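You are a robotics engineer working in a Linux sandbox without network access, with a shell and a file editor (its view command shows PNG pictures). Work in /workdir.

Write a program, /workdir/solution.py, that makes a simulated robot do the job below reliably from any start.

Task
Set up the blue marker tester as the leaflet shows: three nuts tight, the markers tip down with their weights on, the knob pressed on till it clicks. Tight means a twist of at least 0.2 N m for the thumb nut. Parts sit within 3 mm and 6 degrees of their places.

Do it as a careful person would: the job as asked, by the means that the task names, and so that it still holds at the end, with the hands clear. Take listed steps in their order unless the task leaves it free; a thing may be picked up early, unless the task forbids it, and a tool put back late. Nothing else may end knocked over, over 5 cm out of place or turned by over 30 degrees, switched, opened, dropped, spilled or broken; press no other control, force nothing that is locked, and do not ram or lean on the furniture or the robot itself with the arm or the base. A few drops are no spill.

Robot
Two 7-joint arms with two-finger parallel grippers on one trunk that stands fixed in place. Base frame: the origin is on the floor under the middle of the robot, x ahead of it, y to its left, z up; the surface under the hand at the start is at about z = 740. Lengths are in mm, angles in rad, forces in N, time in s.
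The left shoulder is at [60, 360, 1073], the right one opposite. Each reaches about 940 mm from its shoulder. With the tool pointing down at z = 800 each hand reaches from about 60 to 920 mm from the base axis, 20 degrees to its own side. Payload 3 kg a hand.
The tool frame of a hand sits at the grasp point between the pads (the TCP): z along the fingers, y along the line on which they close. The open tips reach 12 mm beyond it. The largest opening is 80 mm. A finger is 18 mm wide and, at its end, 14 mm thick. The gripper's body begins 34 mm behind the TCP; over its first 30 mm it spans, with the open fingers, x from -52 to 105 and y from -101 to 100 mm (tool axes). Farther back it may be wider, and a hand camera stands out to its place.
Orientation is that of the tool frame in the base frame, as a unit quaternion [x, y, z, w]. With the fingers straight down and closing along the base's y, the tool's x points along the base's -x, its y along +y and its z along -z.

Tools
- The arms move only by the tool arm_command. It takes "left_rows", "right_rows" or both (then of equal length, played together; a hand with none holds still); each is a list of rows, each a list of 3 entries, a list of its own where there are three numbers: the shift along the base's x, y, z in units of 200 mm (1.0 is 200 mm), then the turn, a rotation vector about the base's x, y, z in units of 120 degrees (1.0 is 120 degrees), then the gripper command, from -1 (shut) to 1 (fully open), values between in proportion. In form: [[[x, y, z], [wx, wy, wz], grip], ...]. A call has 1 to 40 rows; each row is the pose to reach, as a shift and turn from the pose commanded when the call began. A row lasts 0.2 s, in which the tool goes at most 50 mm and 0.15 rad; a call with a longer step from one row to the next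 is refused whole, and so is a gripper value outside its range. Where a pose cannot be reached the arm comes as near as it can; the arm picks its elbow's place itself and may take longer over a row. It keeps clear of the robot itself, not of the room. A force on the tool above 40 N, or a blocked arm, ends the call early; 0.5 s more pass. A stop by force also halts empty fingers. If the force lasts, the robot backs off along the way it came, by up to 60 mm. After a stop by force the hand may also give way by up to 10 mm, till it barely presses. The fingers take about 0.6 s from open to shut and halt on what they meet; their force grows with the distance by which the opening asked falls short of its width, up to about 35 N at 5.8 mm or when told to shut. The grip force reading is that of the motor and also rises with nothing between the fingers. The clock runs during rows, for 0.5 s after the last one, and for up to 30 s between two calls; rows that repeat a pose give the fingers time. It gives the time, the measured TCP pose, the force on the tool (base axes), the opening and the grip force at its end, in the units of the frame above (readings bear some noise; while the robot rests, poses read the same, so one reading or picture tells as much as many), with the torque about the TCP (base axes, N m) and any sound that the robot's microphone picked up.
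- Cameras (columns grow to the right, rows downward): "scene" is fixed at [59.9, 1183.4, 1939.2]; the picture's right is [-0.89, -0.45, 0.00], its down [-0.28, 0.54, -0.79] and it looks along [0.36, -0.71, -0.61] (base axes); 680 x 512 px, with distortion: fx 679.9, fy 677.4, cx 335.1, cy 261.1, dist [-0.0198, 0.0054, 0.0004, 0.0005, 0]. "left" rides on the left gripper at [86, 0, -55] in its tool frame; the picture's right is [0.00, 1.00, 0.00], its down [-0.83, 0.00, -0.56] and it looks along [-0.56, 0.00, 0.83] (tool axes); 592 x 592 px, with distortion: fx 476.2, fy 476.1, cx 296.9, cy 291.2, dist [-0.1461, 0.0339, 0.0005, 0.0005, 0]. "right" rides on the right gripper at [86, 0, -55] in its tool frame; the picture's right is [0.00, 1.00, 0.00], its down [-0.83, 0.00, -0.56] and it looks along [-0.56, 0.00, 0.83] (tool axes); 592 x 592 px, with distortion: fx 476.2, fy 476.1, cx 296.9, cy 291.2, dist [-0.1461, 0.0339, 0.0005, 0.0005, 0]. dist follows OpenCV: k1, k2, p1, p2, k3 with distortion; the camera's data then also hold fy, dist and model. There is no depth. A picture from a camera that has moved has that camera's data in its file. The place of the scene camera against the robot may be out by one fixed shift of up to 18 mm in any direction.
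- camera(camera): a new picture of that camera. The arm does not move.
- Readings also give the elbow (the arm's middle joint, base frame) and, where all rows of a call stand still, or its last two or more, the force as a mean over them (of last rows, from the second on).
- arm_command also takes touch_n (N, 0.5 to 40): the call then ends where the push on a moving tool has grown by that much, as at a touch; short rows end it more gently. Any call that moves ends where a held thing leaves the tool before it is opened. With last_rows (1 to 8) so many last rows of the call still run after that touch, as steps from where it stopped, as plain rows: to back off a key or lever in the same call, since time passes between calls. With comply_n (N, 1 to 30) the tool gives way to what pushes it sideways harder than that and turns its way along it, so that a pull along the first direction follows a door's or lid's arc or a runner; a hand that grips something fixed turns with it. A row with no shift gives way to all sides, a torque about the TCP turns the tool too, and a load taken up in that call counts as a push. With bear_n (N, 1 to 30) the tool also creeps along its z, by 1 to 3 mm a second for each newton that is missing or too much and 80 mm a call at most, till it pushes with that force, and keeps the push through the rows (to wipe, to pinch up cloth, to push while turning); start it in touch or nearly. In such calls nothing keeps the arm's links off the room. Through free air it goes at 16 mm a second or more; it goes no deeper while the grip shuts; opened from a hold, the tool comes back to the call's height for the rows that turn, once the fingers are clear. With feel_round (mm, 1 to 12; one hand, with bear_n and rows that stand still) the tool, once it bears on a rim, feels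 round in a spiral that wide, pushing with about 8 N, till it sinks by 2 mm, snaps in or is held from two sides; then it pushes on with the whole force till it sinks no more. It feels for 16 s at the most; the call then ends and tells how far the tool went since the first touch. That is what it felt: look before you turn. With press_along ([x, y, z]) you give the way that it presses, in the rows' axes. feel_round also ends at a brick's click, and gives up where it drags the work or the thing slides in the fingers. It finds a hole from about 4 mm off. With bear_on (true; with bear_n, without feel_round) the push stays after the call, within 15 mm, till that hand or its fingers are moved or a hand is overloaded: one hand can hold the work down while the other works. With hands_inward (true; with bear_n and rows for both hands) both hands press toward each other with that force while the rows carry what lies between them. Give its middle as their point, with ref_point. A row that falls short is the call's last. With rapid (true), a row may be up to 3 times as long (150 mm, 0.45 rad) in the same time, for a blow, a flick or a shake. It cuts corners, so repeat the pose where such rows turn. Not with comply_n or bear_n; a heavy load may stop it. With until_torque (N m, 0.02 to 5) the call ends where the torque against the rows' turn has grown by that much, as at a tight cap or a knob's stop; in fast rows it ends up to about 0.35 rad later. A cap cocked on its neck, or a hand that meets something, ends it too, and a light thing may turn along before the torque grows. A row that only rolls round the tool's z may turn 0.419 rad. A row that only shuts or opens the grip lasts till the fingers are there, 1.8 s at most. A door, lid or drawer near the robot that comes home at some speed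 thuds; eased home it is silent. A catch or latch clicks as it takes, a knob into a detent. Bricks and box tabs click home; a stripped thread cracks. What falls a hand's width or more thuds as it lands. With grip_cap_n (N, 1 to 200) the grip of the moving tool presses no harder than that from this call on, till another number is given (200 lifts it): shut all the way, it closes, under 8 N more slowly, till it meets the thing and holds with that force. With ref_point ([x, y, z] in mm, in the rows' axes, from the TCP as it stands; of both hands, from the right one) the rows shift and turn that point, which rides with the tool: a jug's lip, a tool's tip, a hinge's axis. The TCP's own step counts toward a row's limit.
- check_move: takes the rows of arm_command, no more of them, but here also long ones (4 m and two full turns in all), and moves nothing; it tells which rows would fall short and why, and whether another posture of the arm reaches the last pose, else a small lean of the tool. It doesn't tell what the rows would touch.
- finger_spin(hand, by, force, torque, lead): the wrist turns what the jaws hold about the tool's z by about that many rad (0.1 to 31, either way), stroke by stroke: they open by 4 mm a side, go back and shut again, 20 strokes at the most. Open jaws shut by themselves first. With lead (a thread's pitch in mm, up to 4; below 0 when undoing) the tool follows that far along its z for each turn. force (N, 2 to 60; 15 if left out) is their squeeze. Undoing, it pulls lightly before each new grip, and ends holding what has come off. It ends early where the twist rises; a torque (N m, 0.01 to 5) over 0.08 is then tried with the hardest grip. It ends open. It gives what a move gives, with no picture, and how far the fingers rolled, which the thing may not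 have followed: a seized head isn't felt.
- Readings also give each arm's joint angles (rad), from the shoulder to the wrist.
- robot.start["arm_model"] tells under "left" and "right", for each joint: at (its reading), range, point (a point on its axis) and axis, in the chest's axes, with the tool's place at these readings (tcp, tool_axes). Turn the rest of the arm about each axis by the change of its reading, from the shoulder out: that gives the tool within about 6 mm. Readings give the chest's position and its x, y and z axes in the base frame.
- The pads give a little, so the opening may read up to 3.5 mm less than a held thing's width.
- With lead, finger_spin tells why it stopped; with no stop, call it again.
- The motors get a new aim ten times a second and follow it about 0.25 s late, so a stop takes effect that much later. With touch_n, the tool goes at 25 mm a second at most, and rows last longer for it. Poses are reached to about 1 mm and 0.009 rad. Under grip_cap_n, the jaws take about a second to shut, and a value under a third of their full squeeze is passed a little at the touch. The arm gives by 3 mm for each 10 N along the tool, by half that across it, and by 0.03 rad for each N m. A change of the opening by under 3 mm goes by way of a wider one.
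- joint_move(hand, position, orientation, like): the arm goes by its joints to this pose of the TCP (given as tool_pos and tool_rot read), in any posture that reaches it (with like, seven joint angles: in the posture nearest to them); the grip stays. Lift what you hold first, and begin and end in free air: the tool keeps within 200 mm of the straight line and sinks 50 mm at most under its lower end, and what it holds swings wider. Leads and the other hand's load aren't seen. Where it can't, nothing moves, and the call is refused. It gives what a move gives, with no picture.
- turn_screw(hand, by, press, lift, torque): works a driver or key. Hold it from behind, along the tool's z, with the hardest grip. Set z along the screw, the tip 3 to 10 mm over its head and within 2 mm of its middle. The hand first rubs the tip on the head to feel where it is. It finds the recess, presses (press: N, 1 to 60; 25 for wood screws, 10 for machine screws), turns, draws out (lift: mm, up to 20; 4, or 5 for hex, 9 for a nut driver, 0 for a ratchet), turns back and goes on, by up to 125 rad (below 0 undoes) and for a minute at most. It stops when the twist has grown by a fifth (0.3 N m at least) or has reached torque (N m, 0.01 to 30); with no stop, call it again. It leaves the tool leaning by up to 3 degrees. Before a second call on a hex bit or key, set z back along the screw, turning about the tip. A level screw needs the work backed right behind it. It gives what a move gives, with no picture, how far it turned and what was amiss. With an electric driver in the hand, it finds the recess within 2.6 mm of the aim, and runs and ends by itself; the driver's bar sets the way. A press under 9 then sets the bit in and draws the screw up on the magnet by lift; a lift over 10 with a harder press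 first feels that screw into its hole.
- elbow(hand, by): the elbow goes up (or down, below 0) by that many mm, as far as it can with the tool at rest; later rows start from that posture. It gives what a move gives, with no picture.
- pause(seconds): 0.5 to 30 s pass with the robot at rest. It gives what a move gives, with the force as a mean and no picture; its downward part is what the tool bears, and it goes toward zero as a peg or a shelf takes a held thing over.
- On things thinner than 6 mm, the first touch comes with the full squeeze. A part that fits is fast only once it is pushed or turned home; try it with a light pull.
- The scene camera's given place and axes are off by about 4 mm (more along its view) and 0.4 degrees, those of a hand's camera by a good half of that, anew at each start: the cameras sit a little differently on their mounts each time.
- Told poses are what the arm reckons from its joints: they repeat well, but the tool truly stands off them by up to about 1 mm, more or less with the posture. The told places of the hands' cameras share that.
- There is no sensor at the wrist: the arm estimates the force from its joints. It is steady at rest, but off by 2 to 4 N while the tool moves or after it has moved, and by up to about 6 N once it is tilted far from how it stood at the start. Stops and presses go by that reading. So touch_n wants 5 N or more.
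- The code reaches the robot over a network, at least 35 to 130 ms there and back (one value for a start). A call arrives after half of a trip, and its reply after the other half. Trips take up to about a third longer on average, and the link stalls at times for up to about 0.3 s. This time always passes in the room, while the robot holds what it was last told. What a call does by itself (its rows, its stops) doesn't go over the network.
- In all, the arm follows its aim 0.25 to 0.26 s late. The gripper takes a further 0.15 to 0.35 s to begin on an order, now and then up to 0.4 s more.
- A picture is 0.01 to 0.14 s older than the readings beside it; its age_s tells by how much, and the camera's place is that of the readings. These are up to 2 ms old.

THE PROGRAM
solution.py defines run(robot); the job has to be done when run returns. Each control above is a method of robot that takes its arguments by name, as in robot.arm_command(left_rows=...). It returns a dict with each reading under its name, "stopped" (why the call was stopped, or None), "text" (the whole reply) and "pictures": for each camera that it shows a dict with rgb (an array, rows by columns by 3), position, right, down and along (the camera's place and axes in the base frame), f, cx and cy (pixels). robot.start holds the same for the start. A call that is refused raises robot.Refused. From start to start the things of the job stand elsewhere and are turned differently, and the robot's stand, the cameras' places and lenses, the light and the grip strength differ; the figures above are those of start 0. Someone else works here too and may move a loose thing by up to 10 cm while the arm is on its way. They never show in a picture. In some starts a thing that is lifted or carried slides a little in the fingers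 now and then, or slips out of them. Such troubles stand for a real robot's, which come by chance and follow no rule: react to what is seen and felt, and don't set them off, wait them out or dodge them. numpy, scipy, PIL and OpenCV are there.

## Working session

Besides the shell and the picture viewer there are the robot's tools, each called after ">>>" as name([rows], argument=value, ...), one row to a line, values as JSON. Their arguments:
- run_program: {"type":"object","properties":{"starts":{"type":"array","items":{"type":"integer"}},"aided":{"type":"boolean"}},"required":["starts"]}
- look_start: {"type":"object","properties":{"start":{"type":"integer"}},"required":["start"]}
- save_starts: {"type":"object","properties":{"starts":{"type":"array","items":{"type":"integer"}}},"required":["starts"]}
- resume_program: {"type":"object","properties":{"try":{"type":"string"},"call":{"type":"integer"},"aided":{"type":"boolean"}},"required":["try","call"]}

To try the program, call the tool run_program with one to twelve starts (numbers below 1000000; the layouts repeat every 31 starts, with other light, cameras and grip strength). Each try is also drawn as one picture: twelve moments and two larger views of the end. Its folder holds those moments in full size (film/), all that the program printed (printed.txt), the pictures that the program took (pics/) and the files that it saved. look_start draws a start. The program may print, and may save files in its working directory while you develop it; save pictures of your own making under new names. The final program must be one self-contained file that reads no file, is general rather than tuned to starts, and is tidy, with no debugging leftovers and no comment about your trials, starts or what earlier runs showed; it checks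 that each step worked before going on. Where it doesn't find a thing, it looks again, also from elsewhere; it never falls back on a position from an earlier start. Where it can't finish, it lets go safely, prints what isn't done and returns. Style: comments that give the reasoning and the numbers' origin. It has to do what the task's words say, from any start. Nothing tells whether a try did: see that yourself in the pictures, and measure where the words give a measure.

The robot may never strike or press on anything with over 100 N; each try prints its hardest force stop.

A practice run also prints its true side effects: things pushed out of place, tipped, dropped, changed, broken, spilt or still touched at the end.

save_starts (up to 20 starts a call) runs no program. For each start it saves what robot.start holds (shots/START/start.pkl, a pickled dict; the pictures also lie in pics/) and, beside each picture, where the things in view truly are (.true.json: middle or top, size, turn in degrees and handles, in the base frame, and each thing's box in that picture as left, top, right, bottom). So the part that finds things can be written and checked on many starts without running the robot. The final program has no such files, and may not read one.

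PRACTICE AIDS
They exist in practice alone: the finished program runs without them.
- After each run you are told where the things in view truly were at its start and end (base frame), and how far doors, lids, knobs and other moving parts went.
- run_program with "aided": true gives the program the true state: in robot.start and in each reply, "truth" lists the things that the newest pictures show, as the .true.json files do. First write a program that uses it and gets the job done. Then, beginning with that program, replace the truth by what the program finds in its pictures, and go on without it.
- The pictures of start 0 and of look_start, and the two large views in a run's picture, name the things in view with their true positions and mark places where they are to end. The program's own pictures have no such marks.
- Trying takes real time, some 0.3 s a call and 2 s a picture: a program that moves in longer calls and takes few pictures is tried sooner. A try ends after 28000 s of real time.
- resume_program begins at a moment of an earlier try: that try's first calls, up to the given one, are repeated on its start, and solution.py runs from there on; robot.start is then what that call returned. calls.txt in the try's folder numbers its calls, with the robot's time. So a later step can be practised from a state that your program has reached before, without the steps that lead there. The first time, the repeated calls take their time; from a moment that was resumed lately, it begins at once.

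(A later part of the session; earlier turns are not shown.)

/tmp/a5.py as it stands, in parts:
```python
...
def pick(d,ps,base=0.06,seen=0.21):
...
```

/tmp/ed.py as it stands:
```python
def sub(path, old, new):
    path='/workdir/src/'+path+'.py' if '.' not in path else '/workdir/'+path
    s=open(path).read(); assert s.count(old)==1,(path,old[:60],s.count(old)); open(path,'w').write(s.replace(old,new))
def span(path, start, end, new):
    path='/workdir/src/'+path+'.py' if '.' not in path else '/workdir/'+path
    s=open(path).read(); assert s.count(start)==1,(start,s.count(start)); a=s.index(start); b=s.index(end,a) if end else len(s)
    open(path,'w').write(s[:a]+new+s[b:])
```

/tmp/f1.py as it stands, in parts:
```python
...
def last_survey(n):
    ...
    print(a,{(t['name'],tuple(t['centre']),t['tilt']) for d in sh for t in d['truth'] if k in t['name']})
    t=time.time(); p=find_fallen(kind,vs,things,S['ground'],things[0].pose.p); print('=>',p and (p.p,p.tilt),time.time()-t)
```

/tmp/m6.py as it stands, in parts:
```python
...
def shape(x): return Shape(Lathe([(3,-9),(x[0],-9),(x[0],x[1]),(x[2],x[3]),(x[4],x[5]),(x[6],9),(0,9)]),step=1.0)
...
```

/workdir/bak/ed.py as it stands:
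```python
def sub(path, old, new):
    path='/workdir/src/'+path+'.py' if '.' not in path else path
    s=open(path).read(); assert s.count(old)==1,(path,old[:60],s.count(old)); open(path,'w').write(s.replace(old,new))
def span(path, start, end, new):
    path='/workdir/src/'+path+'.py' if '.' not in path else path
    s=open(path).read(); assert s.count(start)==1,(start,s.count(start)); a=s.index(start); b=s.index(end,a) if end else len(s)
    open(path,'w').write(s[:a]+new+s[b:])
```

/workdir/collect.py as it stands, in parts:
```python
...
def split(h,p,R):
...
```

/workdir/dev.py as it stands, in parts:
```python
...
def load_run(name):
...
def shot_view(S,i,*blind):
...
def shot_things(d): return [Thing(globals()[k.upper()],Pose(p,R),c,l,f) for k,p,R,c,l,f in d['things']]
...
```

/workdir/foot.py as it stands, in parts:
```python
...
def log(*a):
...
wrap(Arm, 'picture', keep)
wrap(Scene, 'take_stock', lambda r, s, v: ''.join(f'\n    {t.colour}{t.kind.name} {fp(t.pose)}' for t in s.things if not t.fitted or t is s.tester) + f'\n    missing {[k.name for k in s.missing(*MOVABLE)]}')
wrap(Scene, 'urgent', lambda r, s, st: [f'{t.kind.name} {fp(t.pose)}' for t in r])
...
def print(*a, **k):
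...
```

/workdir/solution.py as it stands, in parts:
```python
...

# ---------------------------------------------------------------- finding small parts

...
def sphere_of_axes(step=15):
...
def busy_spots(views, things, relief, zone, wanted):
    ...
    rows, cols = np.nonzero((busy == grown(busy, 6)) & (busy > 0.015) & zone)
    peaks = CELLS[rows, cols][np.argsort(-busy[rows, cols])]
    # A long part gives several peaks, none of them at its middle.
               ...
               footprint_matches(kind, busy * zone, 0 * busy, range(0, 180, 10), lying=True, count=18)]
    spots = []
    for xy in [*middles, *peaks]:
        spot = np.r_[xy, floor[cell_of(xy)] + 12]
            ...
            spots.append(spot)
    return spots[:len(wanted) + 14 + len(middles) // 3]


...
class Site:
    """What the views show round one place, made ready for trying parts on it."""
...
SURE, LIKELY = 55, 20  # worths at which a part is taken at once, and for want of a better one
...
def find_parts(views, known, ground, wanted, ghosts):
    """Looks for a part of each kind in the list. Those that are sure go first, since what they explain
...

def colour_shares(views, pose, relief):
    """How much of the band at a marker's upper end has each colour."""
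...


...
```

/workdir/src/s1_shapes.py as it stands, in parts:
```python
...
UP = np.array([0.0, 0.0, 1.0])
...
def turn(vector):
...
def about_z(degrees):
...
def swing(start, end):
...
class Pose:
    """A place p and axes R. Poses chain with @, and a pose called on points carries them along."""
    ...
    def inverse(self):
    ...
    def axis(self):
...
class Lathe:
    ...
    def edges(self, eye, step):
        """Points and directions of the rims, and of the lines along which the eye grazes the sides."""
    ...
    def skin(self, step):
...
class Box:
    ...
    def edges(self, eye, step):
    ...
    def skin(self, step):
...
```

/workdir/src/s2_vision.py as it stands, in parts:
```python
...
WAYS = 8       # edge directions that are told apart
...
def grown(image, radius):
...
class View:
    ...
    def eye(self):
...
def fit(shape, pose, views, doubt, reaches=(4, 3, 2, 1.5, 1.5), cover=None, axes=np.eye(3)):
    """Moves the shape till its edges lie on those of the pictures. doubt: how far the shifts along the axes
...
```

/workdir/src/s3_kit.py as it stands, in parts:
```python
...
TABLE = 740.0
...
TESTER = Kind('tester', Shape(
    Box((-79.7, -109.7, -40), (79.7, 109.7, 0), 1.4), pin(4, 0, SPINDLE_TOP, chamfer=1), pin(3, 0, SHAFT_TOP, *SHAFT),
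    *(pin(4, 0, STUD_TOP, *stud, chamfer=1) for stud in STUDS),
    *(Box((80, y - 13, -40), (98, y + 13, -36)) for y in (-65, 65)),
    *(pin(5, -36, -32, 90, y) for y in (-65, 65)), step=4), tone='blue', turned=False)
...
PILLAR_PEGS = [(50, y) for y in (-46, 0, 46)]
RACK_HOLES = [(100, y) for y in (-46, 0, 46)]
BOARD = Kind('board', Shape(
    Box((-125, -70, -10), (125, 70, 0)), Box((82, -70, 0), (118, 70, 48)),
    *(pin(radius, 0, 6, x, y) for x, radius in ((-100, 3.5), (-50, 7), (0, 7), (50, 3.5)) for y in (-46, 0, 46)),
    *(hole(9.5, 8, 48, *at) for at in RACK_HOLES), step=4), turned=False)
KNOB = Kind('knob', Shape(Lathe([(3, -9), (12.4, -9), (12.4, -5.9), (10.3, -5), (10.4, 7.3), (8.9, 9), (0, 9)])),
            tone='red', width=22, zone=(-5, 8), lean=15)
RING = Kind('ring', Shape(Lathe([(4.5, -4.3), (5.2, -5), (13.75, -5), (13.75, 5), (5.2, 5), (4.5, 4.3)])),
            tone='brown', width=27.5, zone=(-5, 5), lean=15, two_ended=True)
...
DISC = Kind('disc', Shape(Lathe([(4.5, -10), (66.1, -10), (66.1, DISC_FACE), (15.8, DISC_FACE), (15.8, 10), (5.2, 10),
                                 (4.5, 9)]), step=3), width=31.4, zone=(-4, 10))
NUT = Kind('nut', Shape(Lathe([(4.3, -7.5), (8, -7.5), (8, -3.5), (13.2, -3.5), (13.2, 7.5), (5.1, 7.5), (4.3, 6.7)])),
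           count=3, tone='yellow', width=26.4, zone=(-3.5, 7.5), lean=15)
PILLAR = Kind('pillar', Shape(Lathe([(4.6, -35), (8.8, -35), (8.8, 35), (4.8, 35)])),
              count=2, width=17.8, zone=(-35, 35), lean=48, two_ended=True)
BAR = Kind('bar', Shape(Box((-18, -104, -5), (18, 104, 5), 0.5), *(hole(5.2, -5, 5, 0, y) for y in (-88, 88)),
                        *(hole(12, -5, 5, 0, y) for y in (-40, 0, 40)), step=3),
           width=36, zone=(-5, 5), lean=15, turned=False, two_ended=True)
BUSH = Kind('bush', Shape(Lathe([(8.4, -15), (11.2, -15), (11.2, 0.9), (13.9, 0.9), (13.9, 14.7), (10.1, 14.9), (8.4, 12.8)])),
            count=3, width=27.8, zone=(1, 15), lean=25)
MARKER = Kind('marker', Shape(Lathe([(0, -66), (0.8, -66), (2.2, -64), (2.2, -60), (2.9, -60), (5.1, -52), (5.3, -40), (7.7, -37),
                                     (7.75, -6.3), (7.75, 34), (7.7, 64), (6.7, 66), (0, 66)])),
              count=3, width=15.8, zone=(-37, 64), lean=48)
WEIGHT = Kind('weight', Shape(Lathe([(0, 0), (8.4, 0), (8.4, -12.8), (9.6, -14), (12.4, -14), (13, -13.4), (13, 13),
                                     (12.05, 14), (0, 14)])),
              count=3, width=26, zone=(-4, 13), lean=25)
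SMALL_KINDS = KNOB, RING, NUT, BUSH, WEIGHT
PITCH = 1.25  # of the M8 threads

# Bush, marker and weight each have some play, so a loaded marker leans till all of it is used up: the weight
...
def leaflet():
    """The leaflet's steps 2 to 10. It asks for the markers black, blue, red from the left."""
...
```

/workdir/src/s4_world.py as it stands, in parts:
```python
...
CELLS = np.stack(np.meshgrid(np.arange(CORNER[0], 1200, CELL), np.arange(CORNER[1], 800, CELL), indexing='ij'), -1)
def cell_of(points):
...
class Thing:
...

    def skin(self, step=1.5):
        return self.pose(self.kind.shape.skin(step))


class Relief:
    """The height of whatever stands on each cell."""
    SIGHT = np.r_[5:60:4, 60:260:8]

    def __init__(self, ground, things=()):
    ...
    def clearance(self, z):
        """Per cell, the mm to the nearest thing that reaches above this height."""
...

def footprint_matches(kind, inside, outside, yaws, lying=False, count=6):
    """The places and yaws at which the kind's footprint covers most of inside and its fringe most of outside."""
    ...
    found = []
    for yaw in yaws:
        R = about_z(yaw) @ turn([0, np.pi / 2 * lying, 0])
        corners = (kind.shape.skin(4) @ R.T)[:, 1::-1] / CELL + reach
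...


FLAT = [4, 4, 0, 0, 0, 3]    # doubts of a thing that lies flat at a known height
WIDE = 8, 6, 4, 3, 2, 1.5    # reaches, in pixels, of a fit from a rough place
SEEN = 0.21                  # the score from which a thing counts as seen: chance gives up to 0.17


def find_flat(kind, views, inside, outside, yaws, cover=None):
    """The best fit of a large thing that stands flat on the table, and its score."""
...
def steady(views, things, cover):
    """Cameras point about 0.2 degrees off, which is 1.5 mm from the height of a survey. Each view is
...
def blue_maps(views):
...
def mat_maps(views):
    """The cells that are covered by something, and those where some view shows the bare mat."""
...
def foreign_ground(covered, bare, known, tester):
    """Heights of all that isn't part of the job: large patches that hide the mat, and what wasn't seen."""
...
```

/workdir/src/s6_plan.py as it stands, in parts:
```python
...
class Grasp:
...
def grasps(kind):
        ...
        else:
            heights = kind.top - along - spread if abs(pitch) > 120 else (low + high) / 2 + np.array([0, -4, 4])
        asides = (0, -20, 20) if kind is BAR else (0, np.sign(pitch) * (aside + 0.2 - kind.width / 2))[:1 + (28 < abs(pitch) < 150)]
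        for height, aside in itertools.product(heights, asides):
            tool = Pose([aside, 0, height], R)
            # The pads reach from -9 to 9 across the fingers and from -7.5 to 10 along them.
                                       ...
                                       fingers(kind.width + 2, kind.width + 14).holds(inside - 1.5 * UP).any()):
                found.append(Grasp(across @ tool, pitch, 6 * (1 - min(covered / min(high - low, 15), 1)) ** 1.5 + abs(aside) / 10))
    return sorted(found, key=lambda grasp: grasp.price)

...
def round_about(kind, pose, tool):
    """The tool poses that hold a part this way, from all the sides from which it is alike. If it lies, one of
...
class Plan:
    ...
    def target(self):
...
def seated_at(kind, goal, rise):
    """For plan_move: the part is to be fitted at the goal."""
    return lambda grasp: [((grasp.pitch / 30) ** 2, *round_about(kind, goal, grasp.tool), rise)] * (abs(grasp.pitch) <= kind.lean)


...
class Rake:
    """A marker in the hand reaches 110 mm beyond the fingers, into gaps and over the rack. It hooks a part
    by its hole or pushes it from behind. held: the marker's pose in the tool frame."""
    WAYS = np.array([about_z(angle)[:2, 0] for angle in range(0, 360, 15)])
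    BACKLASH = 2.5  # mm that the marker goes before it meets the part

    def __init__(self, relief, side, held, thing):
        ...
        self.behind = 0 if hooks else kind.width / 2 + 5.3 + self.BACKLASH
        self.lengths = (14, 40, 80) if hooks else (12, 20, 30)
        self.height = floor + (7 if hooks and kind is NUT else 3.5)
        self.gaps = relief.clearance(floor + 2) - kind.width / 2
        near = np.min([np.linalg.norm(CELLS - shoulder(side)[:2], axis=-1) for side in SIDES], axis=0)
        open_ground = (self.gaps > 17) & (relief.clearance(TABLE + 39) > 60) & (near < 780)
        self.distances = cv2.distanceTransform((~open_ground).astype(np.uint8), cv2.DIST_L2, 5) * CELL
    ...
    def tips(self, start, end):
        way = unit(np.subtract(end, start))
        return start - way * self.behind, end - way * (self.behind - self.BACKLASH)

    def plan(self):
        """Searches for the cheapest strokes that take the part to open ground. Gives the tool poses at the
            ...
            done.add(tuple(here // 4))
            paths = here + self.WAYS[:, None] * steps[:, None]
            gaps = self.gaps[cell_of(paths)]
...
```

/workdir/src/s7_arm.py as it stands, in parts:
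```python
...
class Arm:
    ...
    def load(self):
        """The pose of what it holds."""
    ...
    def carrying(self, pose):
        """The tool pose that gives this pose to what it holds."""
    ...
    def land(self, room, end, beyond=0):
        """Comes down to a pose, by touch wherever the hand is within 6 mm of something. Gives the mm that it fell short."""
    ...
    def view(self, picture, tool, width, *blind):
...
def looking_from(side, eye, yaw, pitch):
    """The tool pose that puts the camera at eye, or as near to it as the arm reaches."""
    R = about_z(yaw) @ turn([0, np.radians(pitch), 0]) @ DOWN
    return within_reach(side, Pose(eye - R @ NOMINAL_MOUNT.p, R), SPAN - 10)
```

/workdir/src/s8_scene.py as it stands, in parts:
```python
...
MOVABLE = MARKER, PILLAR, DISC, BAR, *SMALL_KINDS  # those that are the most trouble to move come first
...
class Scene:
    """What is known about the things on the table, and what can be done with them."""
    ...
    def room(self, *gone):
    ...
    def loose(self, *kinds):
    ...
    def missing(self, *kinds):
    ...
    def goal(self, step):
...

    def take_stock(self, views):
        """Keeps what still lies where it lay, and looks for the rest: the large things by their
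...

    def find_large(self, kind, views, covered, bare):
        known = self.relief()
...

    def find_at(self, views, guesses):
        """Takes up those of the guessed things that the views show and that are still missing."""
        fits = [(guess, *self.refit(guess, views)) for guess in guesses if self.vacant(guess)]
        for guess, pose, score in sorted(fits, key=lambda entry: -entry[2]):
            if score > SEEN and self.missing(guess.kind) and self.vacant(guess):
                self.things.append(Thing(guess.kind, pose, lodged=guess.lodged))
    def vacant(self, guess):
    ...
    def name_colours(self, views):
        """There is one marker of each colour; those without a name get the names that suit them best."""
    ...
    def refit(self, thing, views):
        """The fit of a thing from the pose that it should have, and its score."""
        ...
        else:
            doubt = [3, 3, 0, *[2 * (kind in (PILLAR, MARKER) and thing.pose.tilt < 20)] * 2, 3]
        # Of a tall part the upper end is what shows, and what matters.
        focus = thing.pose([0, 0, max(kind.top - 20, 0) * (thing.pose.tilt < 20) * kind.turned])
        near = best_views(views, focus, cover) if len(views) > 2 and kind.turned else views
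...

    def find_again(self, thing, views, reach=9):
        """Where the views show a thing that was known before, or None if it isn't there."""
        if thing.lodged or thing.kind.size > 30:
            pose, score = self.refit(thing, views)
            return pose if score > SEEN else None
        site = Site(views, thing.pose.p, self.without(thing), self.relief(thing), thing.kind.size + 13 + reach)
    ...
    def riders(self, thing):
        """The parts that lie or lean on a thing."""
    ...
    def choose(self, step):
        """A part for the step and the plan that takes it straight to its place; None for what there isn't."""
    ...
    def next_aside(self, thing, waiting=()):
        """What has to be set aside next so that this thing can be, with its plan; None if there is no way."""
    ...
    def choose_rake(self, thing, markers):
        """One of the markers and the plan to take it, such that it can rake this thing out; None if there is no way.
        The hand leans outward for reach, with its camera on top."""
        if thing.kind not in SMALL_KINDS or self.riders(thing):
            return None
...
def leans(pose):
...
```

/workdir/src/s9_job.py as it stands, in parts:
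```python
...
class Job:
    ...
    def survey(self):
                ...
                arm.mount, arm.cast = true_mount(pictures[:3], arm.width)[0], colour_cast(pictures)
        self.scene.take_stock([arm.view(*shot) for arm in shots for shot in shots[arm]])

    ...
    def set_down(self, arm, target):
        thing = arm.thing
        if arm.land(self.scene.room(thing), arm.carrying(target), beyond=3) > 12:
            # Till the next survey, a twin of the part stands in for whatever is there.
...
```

```bash
cd /workdir; export OMP_NUM_THREADS=1; python - <<'E'
exec(open('/tmp/ed.py').read())
sub('s5_search','''    for _, guess in sorted(offers, key=lambda offer: -offer[0])[:16]:
        site = Site(views, guess.p, things, relief, kind.size + 25)
''','''    while offers and len(found) < 12:
        _, guess = max(offers, key=lambda offer: offer[0])
        offers = [offer for offer in offers if not agree(kind, offer[1], guess, 6, 8)]
        site = Site(views, guess.p, things, relief, kind.size + 25)
''')
E
python /tmp/f1.py 141:marker 126:pillar 130:pillar 129:marker 137:marker | python -c "
import sys,re
k=0
for l in sys.stdin:
    if ':' in l[:5] or l.startswith('=>'): k=0
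    k+=1
    if k<7: print(re.sub(r'(\d\.\d{3})\d+',r'\1',l)[:230].rstrip())"
```

```text
141:marker {('test marker', (692.0, 27.0, 758.0), 90), ('test marker', (772.0, 117.0, 820.0), 1), ('test marker', (742.0, -101.0, 862.0), 1)}
0.089 [692.35  27.08 763.68] 89.999 -> [693.13  25.72 757.41] 90.390 56.146 0.375
0.085 [692.35  27.08 762.39] 86.0 -> [691.14  24.04 756.39] 91.628 -32.094 0.203
0.080 [692.35  27.08 764.83] 93.999 -> [691.17  24.08 756.36] 93.181 -32.633 0.209
0.079 [684.35  19.08 765.72] 78.0 -> [683.13  16.58 759.69] 84.263 -47.585 0.178
0.078 [684.35  23.08 763.69] 89.999 -> [689.75  24.43 758.66] 90.788 -54.045 0.162
=> (array([692.9 ,  25.48, 758.85]), np.float64(91.115)) 17.547
126:pillar {('pillar', (749.0, -34.0, 759.0), 90), ('pillar', (703.0, -79.0, 759.0), 90)}
0.084 [704.17 -81.2  762.33] 97.999 -> [703.64 -79.   758.13] 90.656 90.468 0.677
0.083 [744.17 -33.2  763.13] 86.0 -> [748.91 -34.49 758.22] 89.868 80.169 0.637
0.081 [748.17 -33.2  761.  ] 93.999 -> [748.92 -34.47 758.23] 90.228 80.658 0.642
0.081 [728.17 -61.2  761.  ] 93.999 -> [728.53 -66.59 758.31] 90.642 -58.558 0.079
0.080 [744.17 -37.2  762.32] 93.999 -> [745.29 -33.95 761.05] 96.103 -13.653 0.204
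=> (array([703.64, -79.  , 758.13]), np.float64(90.656)) 11.263
130:pillar {('pillar', (792.0, -1.0, 815.0), 0), ('pillar', (858.0, -137.0, 749.0), 90)}
0.083 [ 858.06 -138.46  751.  ] 86.0 -> [ 858.21 -137.55  748.08] 89.903 73.826 0.591
0.082 [ 858.06 -138.46  751.  ] 93.999 -> [ 858.21 -137.56  748.09] 90.183 73.800 0.589
0.080 [ 850.06 -150.46  771.75] 138.0 -> [ 846.11 -149.29  774.07] 137.576 -16.272 0.218
0.080 [ 850.06 -142.46  767.51] 126.0 -> [ 850.08 -142.79  764.32] 122.351 -5.864 0.255
0.078 [ 850.06 -142.46  769.07] 129.999 -> [ 847.41 -144.28  769.36] 127.934 -11.812 0.233
=> (array([ 858.21, -137.55,  748.08]), np.float64(89.903)) 10.819
129:marker {('test marker', (742.0, -190.0, 862.0), 5), ('test marker', (743.0, -150.0, 862.0), 0), ('test marker', (798.0, 115.0, 748.0), 90)}
0.088 [795.15 113.94 747.69] 89.999 -> [796.26 115.19 747.22] 90.221 89.253 0.461
0.082 [803.15 113.94 750.21] 86.0 -> [802.57 115.02 747.8 ] 90.763 -6.815 0.266
0.077 [807.15 113.94 747.69] 89.999 -> [796.52 115.23 747.12] 90.304 88.639 0.458
0.077 [795.15 113.94 750.21] 86.0 -> [793.46 114.55 746.08] 91.542 -34.334 0.195
0.075 [795.15 113.94 750.21] 86.0 -> [793.81 115.2  747.08] 88.691 -6.106 0.262
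=> (array([796.26, 115.19, 747.22]), np.float64(90.221)) 16.196
137:marker {('test marker', (860.0, 171.0, 748.0), 90), ('test marker', (771.0, 23.0, 820.0), 3), ('test marker', (775.0, 72.0, 819.0), 9)}
0.065 [807.99 148.17 786.04] 45.999 -> [806.92 147.04 783.2 ] 44.510 -97.986 0.075
0.063 [807.99 152.17 785.97] 49.999 -> [812.41 151.56 784.83] 50.391 -85.783 0.102
0.062 [807.99 144.17 790.1 ] 45.999 -> [808.69 147.05 788.15] 49.824 -92.700 0.089
0.060 [807.99 120.17 789.5 ] 49.999 -> [810.05 120.31 785.06] 52.997 -79.012 0.114
0.059 [807.99 148.17 789.1 ] 49.999 -> [807.07 151.14 789.05] 50.265 -85.020 0.112
=> None 16.503
```

```bash
cd /workdir; export OMP_NUM_THREADS=1; python - <<'E'
exec(open('/tmp/ed.py').read())
span('s5_search','def attitudes(','def colour_shares(','''def attitudes(kind):
    """Groups of ways in which a large part may lie. In each it keeps its heading, and tips till it is lowest."""
    if kind is DISC:
        return [[swing(UP, axis) for axis in sphere_of_axes(5) if axis[2] > 0.6]]
    level = np.eye(3) if kind is BAR else turn([np.pi / 2, 0, 0])
    return [[about_z(yaw) @ turn([np.radians(slope), 0, 0]) @ level for slope in range(-48, 49, 4)]
            for yaw in range(0, 360 if kind is MARKER else 180, 4 if kind is BAR else 6)] + [[np.eye(3)]] * (kind is PILLAR)


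def resting_heights(kind, R, floor):
    """Per cell of a grid of 4 mm: how high the middle of a part stays that is turned so and lowered onto the floor."""
    points = kind.shape.skin(4) @ R.T
    points = points[np.argsort(points[:, 2])]
    cells, lowest = np.unique(np.round(points[:, :2] / 4).astype(int), axis=0, return_index=True)
    rim = np.abs(cells).max()
    padded, heights = np.pad(floor, rim, constant_values=999), 0 * floor
    for (i, j), z in zip(cells + rim, points[lowest, 2].tolist()):
        np.maximum(heights, padded[i:i + floor.shape[0], j:j + floor.shape[1]] - z, out=heights)
    return heights


def find_fallen(kind, views, things, ground):
    """A large part that was dropped may lie askew on others. It is dropped in thought all over the table,
    and fitted where its outline then meets most stray edges. Gives its pose or None."""
    relief, window, levels = Relief(ground, things), np.s_[80:380:2, 80:720:2], np.arange(0, 160, 4)
    floor, corner = cv2.dilate(relief.heights, np.ones((2, 2), np.uint8))[window] - TABLE, np.r_[CELLS[window][0, 0], TABLE]
    air = (floor[..., None] - 6 < levels) & (levels < grown(floor, 15)[..., None] + 75) & (ground[window] < TABLE + 20)[..., None]
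    total, count = stray_edges(views, things, relief, corner + 4 * np.argwhere(air), 2.5)
    evidence = np.zeros(air.shape, np.float32)
    evidence[air] = total / (count + 2)
    offers = []
    for group in attitudes(kind):
        heights = np.array([resting_heights(kind, R, floor) for R in group])
        for R, height, rests in zip(group, heights, (heights < heights.min(0) + 3) & (heights < 130)):
            if rests.any():
                places = np.c_[np.argwhere(rests), height[rests] / 4]
                at = places.round().astype(int) @ evidence.strides // evidence.itemsize
                outline = np.round(kind.shape.edges(Pose(R=R), 400 * UP, coarse=3)[0] / 4).astype(int)
                scores = sum(evidence.take(at + step, mode='clip') for step in outline @ evidence.strides // evidence.itemsize)
                offers.append((scores.max() / len(outline), Pose(corner + 4 * places[np.argmax(scores)], R)))
    found = []
    while offers and len(found) < 16:
        _, guess = max(offers, key=lambda offer: offer[0])
        offers = [offer for offer in offers if not agree(kind, offer[1], guess, 6, 8)]
        site = Site(views, guess.p, things, relief, kind.size + 25)
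        pose = fit(kind.shape, guess, site.views, [5, 5, 5, 6, 6, 6], (12, 8, *WIDE), relief)[0]
        found.append((site.merit(kind, pose), pose))
        if DEBUG: print(_, guess.p, guess.tilt, '->', pose.p, pose.tilt, found[-1][0])
    merit, pose = max(found, key=lambda entry: entry[0])
    return pose if merit > LIKELY else None


''')
span('s5_search','    peaks = CELLS[rows, cols]','    spots = []','')
sub('s5_search','for xy in [*middles, *peaks]:','for xy in CELLS[rows, cols][np.argsort(-busy[rows, cols])]:')
sub('s5_search','spots[:len(wanted) + 14 + len(middles) // 3]','spots[:len(wanted) + 14]')
sub('s5_search','finding small parts','finding parts')
sub('s4_world','def footprint_matches(kind, inside, outside, yaws, lying=False, count=6):','def footprint_matches(kind, inside, outside, yaws, count=6):')
sub('s4_world','R = about_z(yaw) @ turn([0, np.pi / 2 * lying, 0])','R = about_z(yaw)')
span('s8_scene','    def take_stock(','    def find_large(','''    def take_stock(self, views, steps):
        """Keeps what still lies where it lay, and looks for the rest: the large things by their footprints,
        pillars and markers on the board, a part that has fallen at the places of these steps, and then anywhere."""
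        first = not self.tester
        if first:
            self.tester = Thing(TESTER, find_flat(TESTER, views, *blue_maps(views), range(-45, 45, 5))[0], fitted=True)
            self.things = [self.tester]
        else:
            steady(views, [self.tester, *self.loose(BOARD)], self.relief())
        for thing in self.loose(BOARD, *MOVABLE):
            pose = self.find_again(thing, views)
            if not pose:
                self.things.remove(thing)
            elif not agree(thing.kind, pose, thing.pose, 2):
                thing.pose = pose
        covered, bare = mat_maps(views)
        for kind in self.missing(BOARD, DISC, BAR):
            self.find_large(kind, views, covered, bare)
        if first:
            steady(views, self.things, self.relief())
            for thing in self.things:
                thing.pose = fit(thing.kind.shape, thing.pose, views, FLAT, cover=self.relief(thing))[0]
            self.ground = foreign_ground(covered, bare, self.relief(), self.tester.pose)
        for board in self.loose(BOARD):
            self.find_at(views, [Thing(PILLAR, board.pose @ Pose([*at, 35])) for at in PILLAR_PEGS]
                         + [Thing(MARKER, board.pose @ Pose([*at, 70])) for at in RACK_HOLES])
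        self.find_at(views, [Thing(step.kind, self.goal(step), lodged=True) for step in steps if step.kind in LARGE_KINDS])
        for kind in self.missing(*LARGE_KINDS):
            if pose := find_fallen(kind, views, self.things, self.ground):
                self.things.append(Thing(kind, pose))
        self.things += find_parts(views, self.things, self.ground, self.missing(*SMALL_KINDS), self.ghosts)
        self.find_at(views, [ghost for ghost in self.ghosts if ghost.lodged])
        self.name_colours(views)

''')
sub('s8_scene','for guess in guesses if self.vacant(guess)]','for guess in guesses if self.missing(guess.kind) and self.vacant(guess)]')
sub('s8_scene','''        else:
            doubt = [3, 3, 0, *[2 * (kind in (PILLAR, MARKER) and thing.pose.tilt < 20)] * 2, 3]
''','''        elif kind in (PILLAR, MARKER) and thing.pose.tilt < 20:
            doubt = [3, 3, 0, 2, 2, 3]
        else:
            doubt = [3, 3, 2, 3, 3, 3] if leans(thing.pose) else [3, 3, 0, 0, 0, 3]
''')
sub('s3_kit','SMALL_KINDS = KNOB, RING, NUT, BUSH, WEIGHT\n','SMALL_KINDS = KNOB, RING, NUT, BUSH, WEIGHT\nLARGE_KINDS = DISC, BAR, PILLAR, MARKER\n')
sub('s9_job','''        self.scene.take_stock([arm.view(*shot) for arm in shots for shot in shots[arm]])''','''        self.scene.take_stock([arm.view(*shot) for arm in shots for shot in shots[arm]],
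                              [step for step in self.undone if step.kind is self.undone[0].kind])''')
s=open('foot.py').read().replace("lambda r, s, v: ''.join","lambda r, s, *v: ''.join"); open('foot.py','w').write(s)
s=open('/tmp/f1.py').read().replace(",things[0].pose.p); print","); print"); open('/tmp/f1.py','w').write(s)
E
grep -n "lying=\|count=" src/*.py | head
python /tmp/f1.py 135:disc 143:bar 132:bar 141:marker 126:pillar 130:pillar 129:marker | python -c "
import sys,re
k=0
for l in sys.stdin:
    if ':' in l[:5] or l.startswith('=>'): k=0
    k+=1
    if k<5: print(re.sub(r'(\d\.\d{3})\d+',r'\1',l)[:130].rstrip())"
```

```text
src/s3_kit.py:71:           count=3, tone='yellow', width=26.4, zone=(-3.5, 7.5), lean=15)
src/s3_kit.py:73:              count=2, width=17.8, zone=(-35, 35), lean=48, two_ended=True)
src/s3_kit.py:78:            count=3, width=27.8, zone=(1, 15), lean=25)
src/s3_kit.py:81:              count=3, width=15.8, zone=(-37, 64), lean=48)
src/s3_kit.py:84:              count=3, width=26, zone=(-4, 13), lean=25)
src/s4_world.py:70:def footprint_matches(kind, inside, outside, yaws, count=6):
src/s5_search.py:69:def best_views(views, centre, relief, count=5):
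src/s5_search.py:109:    def guesses(self, kind, reach, count=6):
135:disc {('test disc', (715.0, -222.0, 816.0), 25)}
0.059 [ 716.   -220.    821.71] 29.999 -> [ 715.17 -222.85  815.79] 24.409 313.722
0.058 [ 712.  -220.   821.7] 29.999 -> [ 715.18 -222.85  815.78] 24.387 317.311
0.052 [ 788.   -248.    829.08] 50.000 -> [ 789.48 -246.59  827.96] 51.090 -192.049
=> (array([ 715.16, -222.86,  815.77]), np.float64(24.397)) 13.166
143:bar {('bridge bar', (755.0, -35.0, 788.0), 19)}
0.068 [752.   -36.   792.08] 19.999 -> [754.77 -35.78 786.74] 18.664 528.041
0.061 [752.   -40.   795.19] 12.000 -> [754.79 -35.79 786.77] 18.535 531.590
0.061 [748.   -32.   796.87] 23.999 -> [754.75 -35.75 786.79] 18.768 534.275
=> (array([754.75, -35.75, 786.79]), np.float64(18.768)) 25.351
132:bar {('bridge bar', (742.0, -90.0, 855.0), 0)}
0.055 [ 800. -148.  785.] 0.0 -> [ 801.72 -145.5   780.12] 9.279 -213.027
0.055 [804.   -56.   776.49] 8.000 -> [805.12 -58.75 769.18] 6.466 -174.037
0.055 [ 804.   -140.    780.74] 3.999 -> [ 802.12 -137.82  778.72] 8.046 -212.354
=> None 24.030
141:marker {('test marker', (772.0, 117.0, 820.0), 1), ('test marker', (692.0, 27.0, 758.0), 90), ('test marker', (742.0, -101.0,
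0.089 [692.    28.   763.85] 86.0 -> [693.11  25.74 757.44] 90.311 57.490
0.087 [696.    28.   761.14] 89.999 -> [693.04  25.73 758.71] 94.099 -48.311
0.086 [692.    24.   762.09] 93.999 -> [693.1   25.69 757.43] 90.652 56.959
=> (array([692.88,  25.48, 758.88]), np.float64(91.076)) 14.885
126:pillar {('pillar', (749.0, -34.0, 759.0), 90), ('pillar', (703.0, -79.0, 759.0), 90)}
0.083 [704. -76. 761.] 86.0 -> [703.68 -79.18 758.32] 90.609 90.209
0.083 [728. -60. 761.] 93.999 -> [726.21 -63.67 757.34] 97.077 -55.223
0.082 [704.   -80.   762.28] 97.999 -> [703.64 -79.   758.14] 90.527 89.697
=> (array([703.68, -79.18, 758.32]), np.float64(90.609)) 10.191
130:pillar {('pillar', (792.0, -1.0, 815.0), 0), ('pillar', (858.0, -137.0, 749.0), 90)}
0.088 [ 876.   -156.    759.82] 89.999 -> [ 875.89 -157.74  757.14] 85.780 -10.593
0.084 [ 872. -136.  751.] 86.0 -> [ 874.98 -132.52  743.65] 98.986 2.520
0.082 [ 860.   -136.    748.58] 89.999 -> [ 858.21 -137.54  748.08] 89.831 73.842
=> (array([ 858.21, -137.54,  748.08]), np.float64(89.831)) 9.021
129:marker {('test marker', (798.0, 115.0, 748.0), 90), ('test marker', (742.0, -190.0, 862.0), 5), ('test marker', (743.0, -150.0
0.093 [800.   116.   747.69] 89.999 -> [796.36 115.16 747.22] 90.241 88.496
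0.085 [800.   116.   747.69] 89.999 -> [798.89 115.02 746.62] 97.268 -20.151
0.068 [796.   112.   752.72] 81.999 -> [792.84 108.99 754.18] 79.644 -53.015
=> (array([796.36, 115.16, 747.22]), np.float64(90.241)) 14.874
```

```bash
cd /workdir; export OMP_NUM_THREADS=1; python - <<'E'
exec(open('/tmp/ed.py').read())
sub('s5_search','''    evidence[air] = total / (count + 2)
''','''    evidence[air] = total / (count + 2)
    # Print in the background gives edges everywhere; only what stands out from that counts.
    evidence -= air * cv2.blur(evidence, (7, 7)) / (cv2.blur(air.astype(np.float32), (7, 7)) + 0.01)
''')
span('s6_plan','''        else:
            heights = kind.top - along''','''            tool = Pose([aside, 0, height], R)''','''        elif abs(pitch) > 120:
            heights = kind.top - along - spread
        else:
            heights = np.arange(low + 7, high - 5, 11) if kind in LARGE_KINDS else (low + high) / 2 + np.array([0, -4, 4])
        asides = (0, np.sign(pitch) * (aside + 0.2 - kind.width / 2))[:1 + (28 < abs(pitch) < 150)]
        for height, aside in itertools.product(heights, (0, -20, 20, -55, 55) if kind is BAR else asides):
''')
sub('s6_plan','''                found.append(Grasp(across @ tool, pitch, 6 * (1 - min(covered / min(high - low, 15), 1)) ** 1.5 + abs(aside) / 10))
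''','''                lever = abs(aside) + abs(height) / 2 * (kind in LARGE_KINDS and abs(pitch) > 60)
                found.append(Grasp(across @ tool, pitch, 6 * (1 - min(covered / min(high - low, 15), 1)) ** 1.5 + lever / 10))
''')
sub('s6_plan','''    """For plan_move: the part is to be fitted at the goal."""
    return lambda grasp: [((grasp.pitch / 30) ** 2, *round_about(kind, goal, grasp.tool), rise)] * (abs(grasp.pitch) <= kind.lean)
''','''    """For plan_move: the part is to be fitted at the goal. A bar that is held far from its middle droops too much for that."""
    return lambda grasp: [((grasp.pitch / 30) ** 2, *round_about(kind, goal, grasp.tool), rise)] * bool(
        abs(grasp.pitch) <= kind.lean and abs(grasp.tool.p[1]) < 30)
''')
E
cat > /tmp/f2.py <<'E'
import sys; sys.path.insert(0,'/workdir'); sys.path.insert(0,'/tmp')
import dev
from dev import *
from f1 import last_survey
dev.DEBUG=False
import os
def pt(p): return 'None' if not p else f'{p.side} price {p.price:.1f} pitch {p.grasp.pitch} at {p.grasp.tool.p} open {p.opening:.0f} pick {p.pick.p} lean {180 - p.pick.tilt:.0f} target {p.target.p} T{p.target.tilt:.0f}'
def scene_of(n):
    f=f'/tmp/sc{n}.pkl'
    if not os.path.exists(f):
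        S,vs,things,sh=last_survey(n)
        sc=Scene(); sc.things=[t for t in things if t.fitted or t.kind not in LARGE_KINDS]; sc.tester=things[0]; sc.ground=S['ground']
        steps=leaflet()[sh[0]['step']:]
        t=time.time(); sc.take_stock(vs,[s for s in steps if s.kind is steps[0].kind]); print('stock',round(time.time()-t))
        pickle.dump((sc.ground,[(t.kind.name,t.pose.p,t.pose.R,t.colour,t.lodged,t.fitted) for t in sc.things],sh[0]['step']),open(f,'wb'))
    g,th,k=pickle.load(open(f,'rb')); sc=Scene(); sc.things=shot_things(dict(things=th)); sc.tester=sc.things[0]; sc.ground=g
    return sc,leaflet()[k]
if __name__=='__main__':
  for n in sys.argv[1:]:
    sc,step=scene_of(n)
    print(n,step.title,[f'{t.colour}{t.kind.name} {t.pose.p.round()} T{t.pose.tilt:.0f}' for t in sc.loose(step.kind)],'missing',[k.name for k in sc.missing(*MOVABLE)])
    t=time.time(); thing,plan=sc.choose(step); print('  choose',thing and thing.pose.p,pt(plan),round(time.time()-t))
    if thing and not plan:
        f=sc.next_aside(thing); print('  aside',f and (f[0].kind.name,f[0].pose.p,pt(f[1])),round(time.time()-t))
E
(python /tmp/f2.py 135 143 132 141 > /tmp/o1.txt 2>&1 &  python /tmp/f2.py 126 130 129 134 > /tmp/o2.txt 2>&1; wait); cat /tmp/o1.txt /tmp/o2.txt | cut -c1-260
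```

```text
stock 25
135 the disc ['disc [ 715. -223.  816.] T24'] missing []
  choose [ 715.18 -222.85  815.79] right price 1.9 pitch 6 at [ 0.    0.   10.28] open 45 pick [ 717.51 -226.4   825.15] lean 18 target [ 699.99 -190.44  800.  ] T0 0
stock 37
143 the bar ['bar [755. -36. 787.] T19'] missing []
  choose [754.75 -35.75 786.79] None 1
  aside ('marker', array([819.53,  66.66, 820.  ]), 'right price 15.7 pitch -55 at [-9.09  0.   47.06] open 30 pick [810.39  66.48 867.04] lean 55 target [496.    16.   747.75] T90') 5
stock 11
132 the bar ['bar [742. -90. 855.] T2'] missing []
  choose [742.19 -90.35 854.86] right price 0.2 pitch 0 at [0.  0.  4.8] open 50 pick [742.06 -90.37 859.66] lean 2 target [742.48 -90.22 855.  ] T0 0
stock 5
141 the blue marker ['redmarker [773. 115. 820.] T2', 'bluemarker [770.  26. 820.] T2'] missing []
  choose [769.52  25.61 820.  ] right price 1.7 pitch -6 at [ 0.    0.   40.68] open 30 pick [769.64  27.09 860.65] lean 6 target [ 742.35 -141.06  862.  ] T0 0
stock 33
126 the left pillar ['pillar [704. -79. 758.] T91', 'pillar [749. -34. 758.] T91'] missing []
  choose [703.67 -79.15 758.26] right price 16.0 pitch -42 at [-7.82  0.   29.94] open 32 pick [686.58 -54.72 766.53] lean 47 target [ 742.17 -153.2   815.  ] T0 4
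stock 19
130 the right pillar ['pillar [ 858. -138.  748.] T90'] missing []
  choose [ 858.21 -137.56  748.16] None 2
  aside None 4
stock 6
129 the blue marker ['bluemarker [ 741. -190.  862.] T5', 'redmarker [ 745. -232.  861.] T9'] missing []
  choose [ 740.72 -189.63  862.03] right price 1.7 pitch -3 at [ 0.    0.   36.25] open 30 pick [ 737.84 -188.85  898.16] lean 3 target [ 741.15 -190.04  862.  ] T0 1
stock 5
134 the black marker ['redmarker [819. 115. 820.] T0', 'bluemarker [819.  22. 820.] T2', 'blackmarker [ 791. -100.  862.] T2'] missing []
  choose [791.5  -99.81 862.44] right price 0.1 pitch 0 at [ 0.   0.  35.8] open 30 pick [ 792.43 -100.91  898.21] lean 2 target [ 791.48 -100.07  862.  ] T0 0
```

```bash
cd /workdir; python - <<'E'
import glob,re,collections
import numpy as np
for f in sorted(glob.glob('runs/04[01]*/log.txt')):
    L=open(f).read().split('\n')
    out=[];cur=[]
    for l in L:
        m=re.search(r'refit: (marker|pillar) .* score (\S+)',l)
        if m: cur.append(m.group(1)[0]+m.group(2)[1:])
        elif 'take_stock' in l: out.append(' '.join(cur)); cur=[]
        elif l.startswith('      .'): cur=[]
    print(f[5:-8],' | '.join(out[:1]+out[-1:]*(len(out)>1)))
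E
```

```text
040_start34 p.05 p.70 p.77 m.56 m.53 m.51 | p.81 p.80 m.59 m.59 m.58 p.02
040_start43 p.04 p.75 p.78 m.62 m.56 m.60 | m.61 m.68 m.58 p.03 p.07 p.08
040_start45 p.05 p.78 p.82 m.57 m.54 m.54 | p.04 p.07 p.03 m.23 m.08 m.20
040_start46 p.08 p.73 p.76 m.50 m.54 m.53
040_start47 p.05 p.76 p.79 m.55 m.50 m.55
040_start49 p.04 p.41 p.42 m.45 m.32 m.32
040_start52 p.03 p.63 p.65 m.42 m.40 m.48
040_start55 p.03 p.67 p.72 m.50 m.46 m.48 | m.60 m.55 m.53 p.04 p.06 p.05
040_start56 p.03 p.77 p.79 m.60 m.53 m.51
040_start61 p.05 p.67 p.81 m.49 m.50 m.57
040_start62 p.06 p.61 p.71 m.56 m.50 m.50
040_start63 p.06 p.67 p.82 m.49 m.49 m.57 | p.84 p.79 m.66 m.60 m.64 p.08
041_start126 p.04 p.73 p.71 m.50 m.43 m.42 | m.55 m.46 m.48 p.66 p.64 p.05 p.08 p.07
041_start128 p.08 p.71 p.80 m.56 m.52 m.55 | m.62 m.55 m.60 p.07 p.06 p.08
041_start129 p.04 p.47 p.36 m.52 m.36 m.35 | m.44 p.03 p.07 p.05 m.08 m.06 m.07
041_start130 p.04 p.71 p.76 m.59 m.49 m.49 | m.62 m.57 m.60 p.56 p.05 p.05 p.07
041_start131 
041_start132 p.08 p.80 p.81 m.61 m.53 m.58 | m.59 m.60 m.50 p.05 p.06 p.08
041_start134 p.03 p.69 p.82 m.52 m.51 m.52 | m.62 m.60 p.05 p.07 p.06 m.08
041_start135 p.04 p.78 p.87 m.53 m.57 m.58 | p.81 p.72 m.55 m.50 m.60 p.07
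041_start137 p.06 p.50 p.53 m.46 m.43 m.40 | m.56 m.56 m.32 p.03 p.04 p.05 m.08
041_start141 p.04 p.63 p.61 m.49 m.47 m.41 | m.50 m.35 p.09 p.06 p.07 m.26 m.26
041_start143 p.04 p.76 p.79 m.66 m.56 m.53 | m.66 m.57 m.62 p.07 p.04 p.08
041_start144 p.03 p.77 p.76 m.60 m.51 m.52 | p.05 p.04 p.09 m.21 m.12 m.11
```

```bash
cd /workdir; export OMP_NUM_THREADS=1; python - <<'E'
exec(open('/tmp/ed.py').read())
sub('s4_world','''SEEN = 0.21                  # the score from which a thing counts as seen: chance gives up to 0.17
''','''SEEN = 0.21                  # the score from which a thing counts as seen: chance gives up to 0.17
CLEAR = 0.3                  # the same where its rims may fall on those of an empty hole, which gives up to 0.26
''')
sub('s4_world','''    def skin(self, step=1.5):
        return self.pose(self.kind.shape.skin(step))
''','''    def skin(self, step=1.5):
        return self.pose(self.kind.shape.skin(step))

    @property
    def rolls(self):
        """Whether it is a pillar that lies."""
        return self.kind is PILLAR and 45 < self.pose.tilt < 135
''')
sub('s8_scene','''            pose = self.find_again(thing, views)
            if not pose:
                self.things.remove''','''            pose = self.find_again(thing, views, least=CLEAR if thing.kind is MARKER else SEEN)
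            if not pose:
                self.things.remove''')
span('s8_scene','''        for board in self.loose(BOARD):
            self.find_at(views, [Thing(PILLAR''','''        self.name_colours(views)''','''        guesses = [Thing(kind, board.pose @ Pose([*at, height])) for board in self.loose(BOARD)
                   for kind, places, height in ((PILLAR, PILLAR_PEGS, 35), (MARKER, RACK_HOLES, 70)) for at in places]
        guesses += [Thing(step.kind, self.goal(step), lodged=True) for step in steps if step.kind in LARGE_KINDS]
        self.find_at(views, guesses, CLEAR)
        for kind in self.missing(*LARGE_KINDS):
            if pose := find_fallen(kind, views, self.things, self.ground):
                self.things.append(Thing(kind, pose))
        self.things += find_parts(views, self.things, self.ground, self.missing(*SMALL_KINDS), self.ghosts)
        self.find_at(views, guesses + [ghost for ghost in self.ghosts if ghost.lodged], SEEN)
''')
sub('s8_scene','def find_at(self, views, guesses):','def find_at(self, views, guesses, least):')
sub('s8_scene','if score > SEEN and self.missing(guess.kind)','if score > least and self.missing(guess.kind)')
sub('s8_scene','def find_again(self, thing, views, reach=9):','def find_again(self, thing, views, reach=9, least=SEEN):')
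sub('s8_scene','''        if thing.lodged or thing.kind.size > 30:
            pose, score = self.refit(thing, views)
            return pose if score > SEEN else None''','''        if thing.lodged or thing.kind not in SMALL_KINDS and not thing.rolls:
            pose, score = self.refit(thing, views)
            return pose if score > least else None''')
sub('s8_scene','if thing.kind not in SMALL_KINDS or self.riders(thing):','if not (thing.kind in SMALL_KINDS or thing.rolls) or self.riders(thing):')
sub('s6_plan','''    WAYS = np.array([about_z(angle)[:2, 0] for angle in range(0, 360, 15)])
''','')
sub('s6_plan','''        self.lengths = (14, 40, 80) if hooks''','''        # A pillar that lies can be pushed only along or across its axis.
        self.spine = thing.pose.axis[:2] * (kind.top - kind.width / 2) * thing.rolls
        heading = np.degrees(np.arctan2(self.spine[1], self.spine[0]))
        self.ways = np.array([about_z(heading + angle)[:2, 0] for angle in range(0, 360, 90 if thing.rolls else 15)])
        self.lengths = (14, 40, 80) if hooks''')
sub('s6_plan','''        self.gaps = relief.clearance(floor + 2) - kind.width / 2
''','''        gaps = relief.clearance(floor + 2) - kind.width / 2
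        self.gaps = np.min([gaps[cell_of(CELLS + share * self.spine)] for share in (-1, -0.5, 0, 0.5, 1)], axis=0)
''')
sub('s6_plan','''        return start - way * self.behind, end - way * (self.behind - self.BACKLASH)''','''        behind = self.behind + abs(way @ self.spine)
        return start - way * behind, end - way * (behind - self.BACKLASH)''')
s=open('src/s6_plan.py').read().replace('self.WAYS','self.ways'); open('src/s6_plan.py','w').write(s)
sub('s9_job','''        if arm.land(self.scene.room(thing), arm.carrying(target), beyond=3) > 12:''','''        # The far end of a bar that is held off its middle hangs lower.
        if arm.land(self.scene.room(thing), arm.carrying(target), beyond=3) > 12 + abs(arm.grasp.tool.p[1]) / 3:''')
s=open('/tmp/f2.py').read()
s+='''        r=sc.choose_rake(thing,sc.loose(MARKER)); print('  rake',r and (r[0].pose.p,pt(r[1])),round(time.time()-t))
        if r: k=Rake(sc.relief(thing,r[0]),r[1].side,r[1].grasp.tool.inverse(),thing).plan(); print(k[0].p,k[1].p,k[2])
'''
open('/tmp/f2.py','w').write(s)
E
rm /tmp/sc141.pkl /tmp/sc129.pkl
(python /tmp/f2.py 141 143 > /tmp/o1.txt 2>&1 &  python /tmp/f2.py 130 129 > /tmp/o2.txt 2>&1; wait); cat /tmp/o1.txt /tmp/o2.txt | cut -c1-260
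```

```text
stock 6
141 the blue marker ['redmarker [773. 115. 820.] T2', 'bluemarker [ 745. -138.  862.] T9'] missing []
  choose [ 744.59 -138.41  862.14] right price 1.9 pitch -6 at [ 0.    0.   36.68] open 30 pick [ 749.05 -134.56  898.34] lean 7 target [ 742.35 -141.06  862.  ] T0 1
143 the bar ['bar [755. -36. 787.] T19'] missing []
  choose [754.75 -35.75 786.79] None 1
  aside ('marker', array([819.53,  66.66, 820.  ]), 'right price 15.7 pitch -55 at [-9.09  0.   47.06] open 30 pick [810.39  66.48 867.04] lean 55 target [496.    16.   747.75] T90') 5
  rake None 5
130 the right pillar ['pillar [ 858. -138.  748.] T90'] missing []
  choose [ 858.21 -137.56  748.16] None 2
  aside None 4
  rake (array([820.21,  73.6 , 820.  ]), 'right price 10.5 pitch 37 at [ 0.  0. 59.] open 30 pick [820.14  73.63 879.  ] lean 37 target [820.21  73.6  820.  ] T0') 5
[852.52 -95.14 867.87] [ 856.84 -127.36  867.87] [ 862.19 -167.3 ]
stock 21
129 the blue marker ['bluemarker [ 741. -190.  862.] T5', 'redmarker [796. 115. 747.] T90'] missing []
  choose [ 740.72 -189.63  862.03] right price 0.5 pitch -3 at [ 0.    0.   36.25] open 30 pick [ 737.84 -188.85  898.16] lean 3 target [ 741.15 -190.04  862.  ] T0 0
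```

```bash
cd /workdir; export OMP_NUM_THREADS=1; cat > /tmp/f3.py <<'E'
import sys; sys.path.insert(0,'/workdir'); sys.path.insert(0,'/tmp')
from dev import *
for r in sys.argv[1:]:
    S=load_run(r); sh=S['shots']
    I=[i for i in range(len(sh)-12) if all(sh[i+k]['hand']==('left','right')[k%2] for k in range(12))]
    i=I[-1]; vs=[shot_view(S,k) for k in range(i,i+12)]; things=shot_things(sh[i+12])
    sc=Scene(); sc.things=[t for t in things if t.kind is not MARKER]; sc.tester=things[0]; sc.ground=S['ground']
    steady(vs,things[:2],sc.relief())
    tr={tuple(t['centre']) for d in sh[i:i+12] for t in d['truth'] if 'test marker' in t['name']}
    G=[Thing(MARKER,things[1].pose@Pose([*at,70])) for at in RACK_HOLES]+[Thing(MARKER,sc.goal(s),lodged=True) for s in leaflet()[12:15] if sh[i]['step']>=12]
    out=[]
    for g in G:
        p,s=sc.refit(g,vs); site=Site(vs,p.p,sc.things,sc.relief(),90)
        real=any(np.linalg.norm(p.p-t)<12 for t in tr)
        pts=p(np.outer(np.arange(0,63,3),UP)); 
        out.append(f"{'R' if real else '-'} s{s:.2f} m{site.merit(MARKER,p):.0f} T{p.tilt:.0f}")
    print(r,' | '.join(out)); del S,vs
E
(python /tmp/f3.py 041_start141 041_start129 041_start134 040_start49 > /tmp/o1.txt 2>&1 &  python /tmp/f3.py 041_start144 041_start137 040_start45 040_start52 > /tmp/o2.txt 2>&1; wait); cat /tmp/o1.txt /tmp/o2.txt | cut -c1-260
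```

```text
041_start141 - s0.26 m-50 T2 | - s0.25 m-47 T1 | R s0.51 m66 T2 | R s0.56 m21 T2 | - s0.30 m-9 T9 | - s0.18 m-39 T1
041_start129 - s0.08 m-74 T1 | - s0.06 m-84 T2 | - s0.07 m-69 T1 | R s0.61 m22 T0 | R s0.65 m21 T5 | - s0.22 m-29 T9
041_start134 R s0.60 m82 T2 | - s0.08 m-75 T2 | R s0.68 m57 T0 | R s0.58 m26 T2 | - s0.14 m-33 T2 | - s0.28 m-34 T9
040_start49 R s0.47 m43 T1 | R s0.38 m22 T1 | R s0.35 m22 T1
041_start144 - s0.21 m-59 T1 | - s0.12 m-50 T2 | - s0.11 m-73 T3 | R s0.65 m22 T0 | R s0.68 m25 T0 | R s0.64 m47 T0
041_start137 R s0.56 m60 T3 | R s0.57 m64 T9 | - s0.08 m-68 T1
040_start45 - s0.23 m-42 T6 | - s0.08 m-73 T1 | - s0.20 m-58 T9 | R s0.00 m0 T0 | R s0.62 m28 T0 | R s0.65 m21 T0
040_start52 R s0.41 m18 T2 | R s0.41 m38 T1 | R s0.48 m50 T1
```

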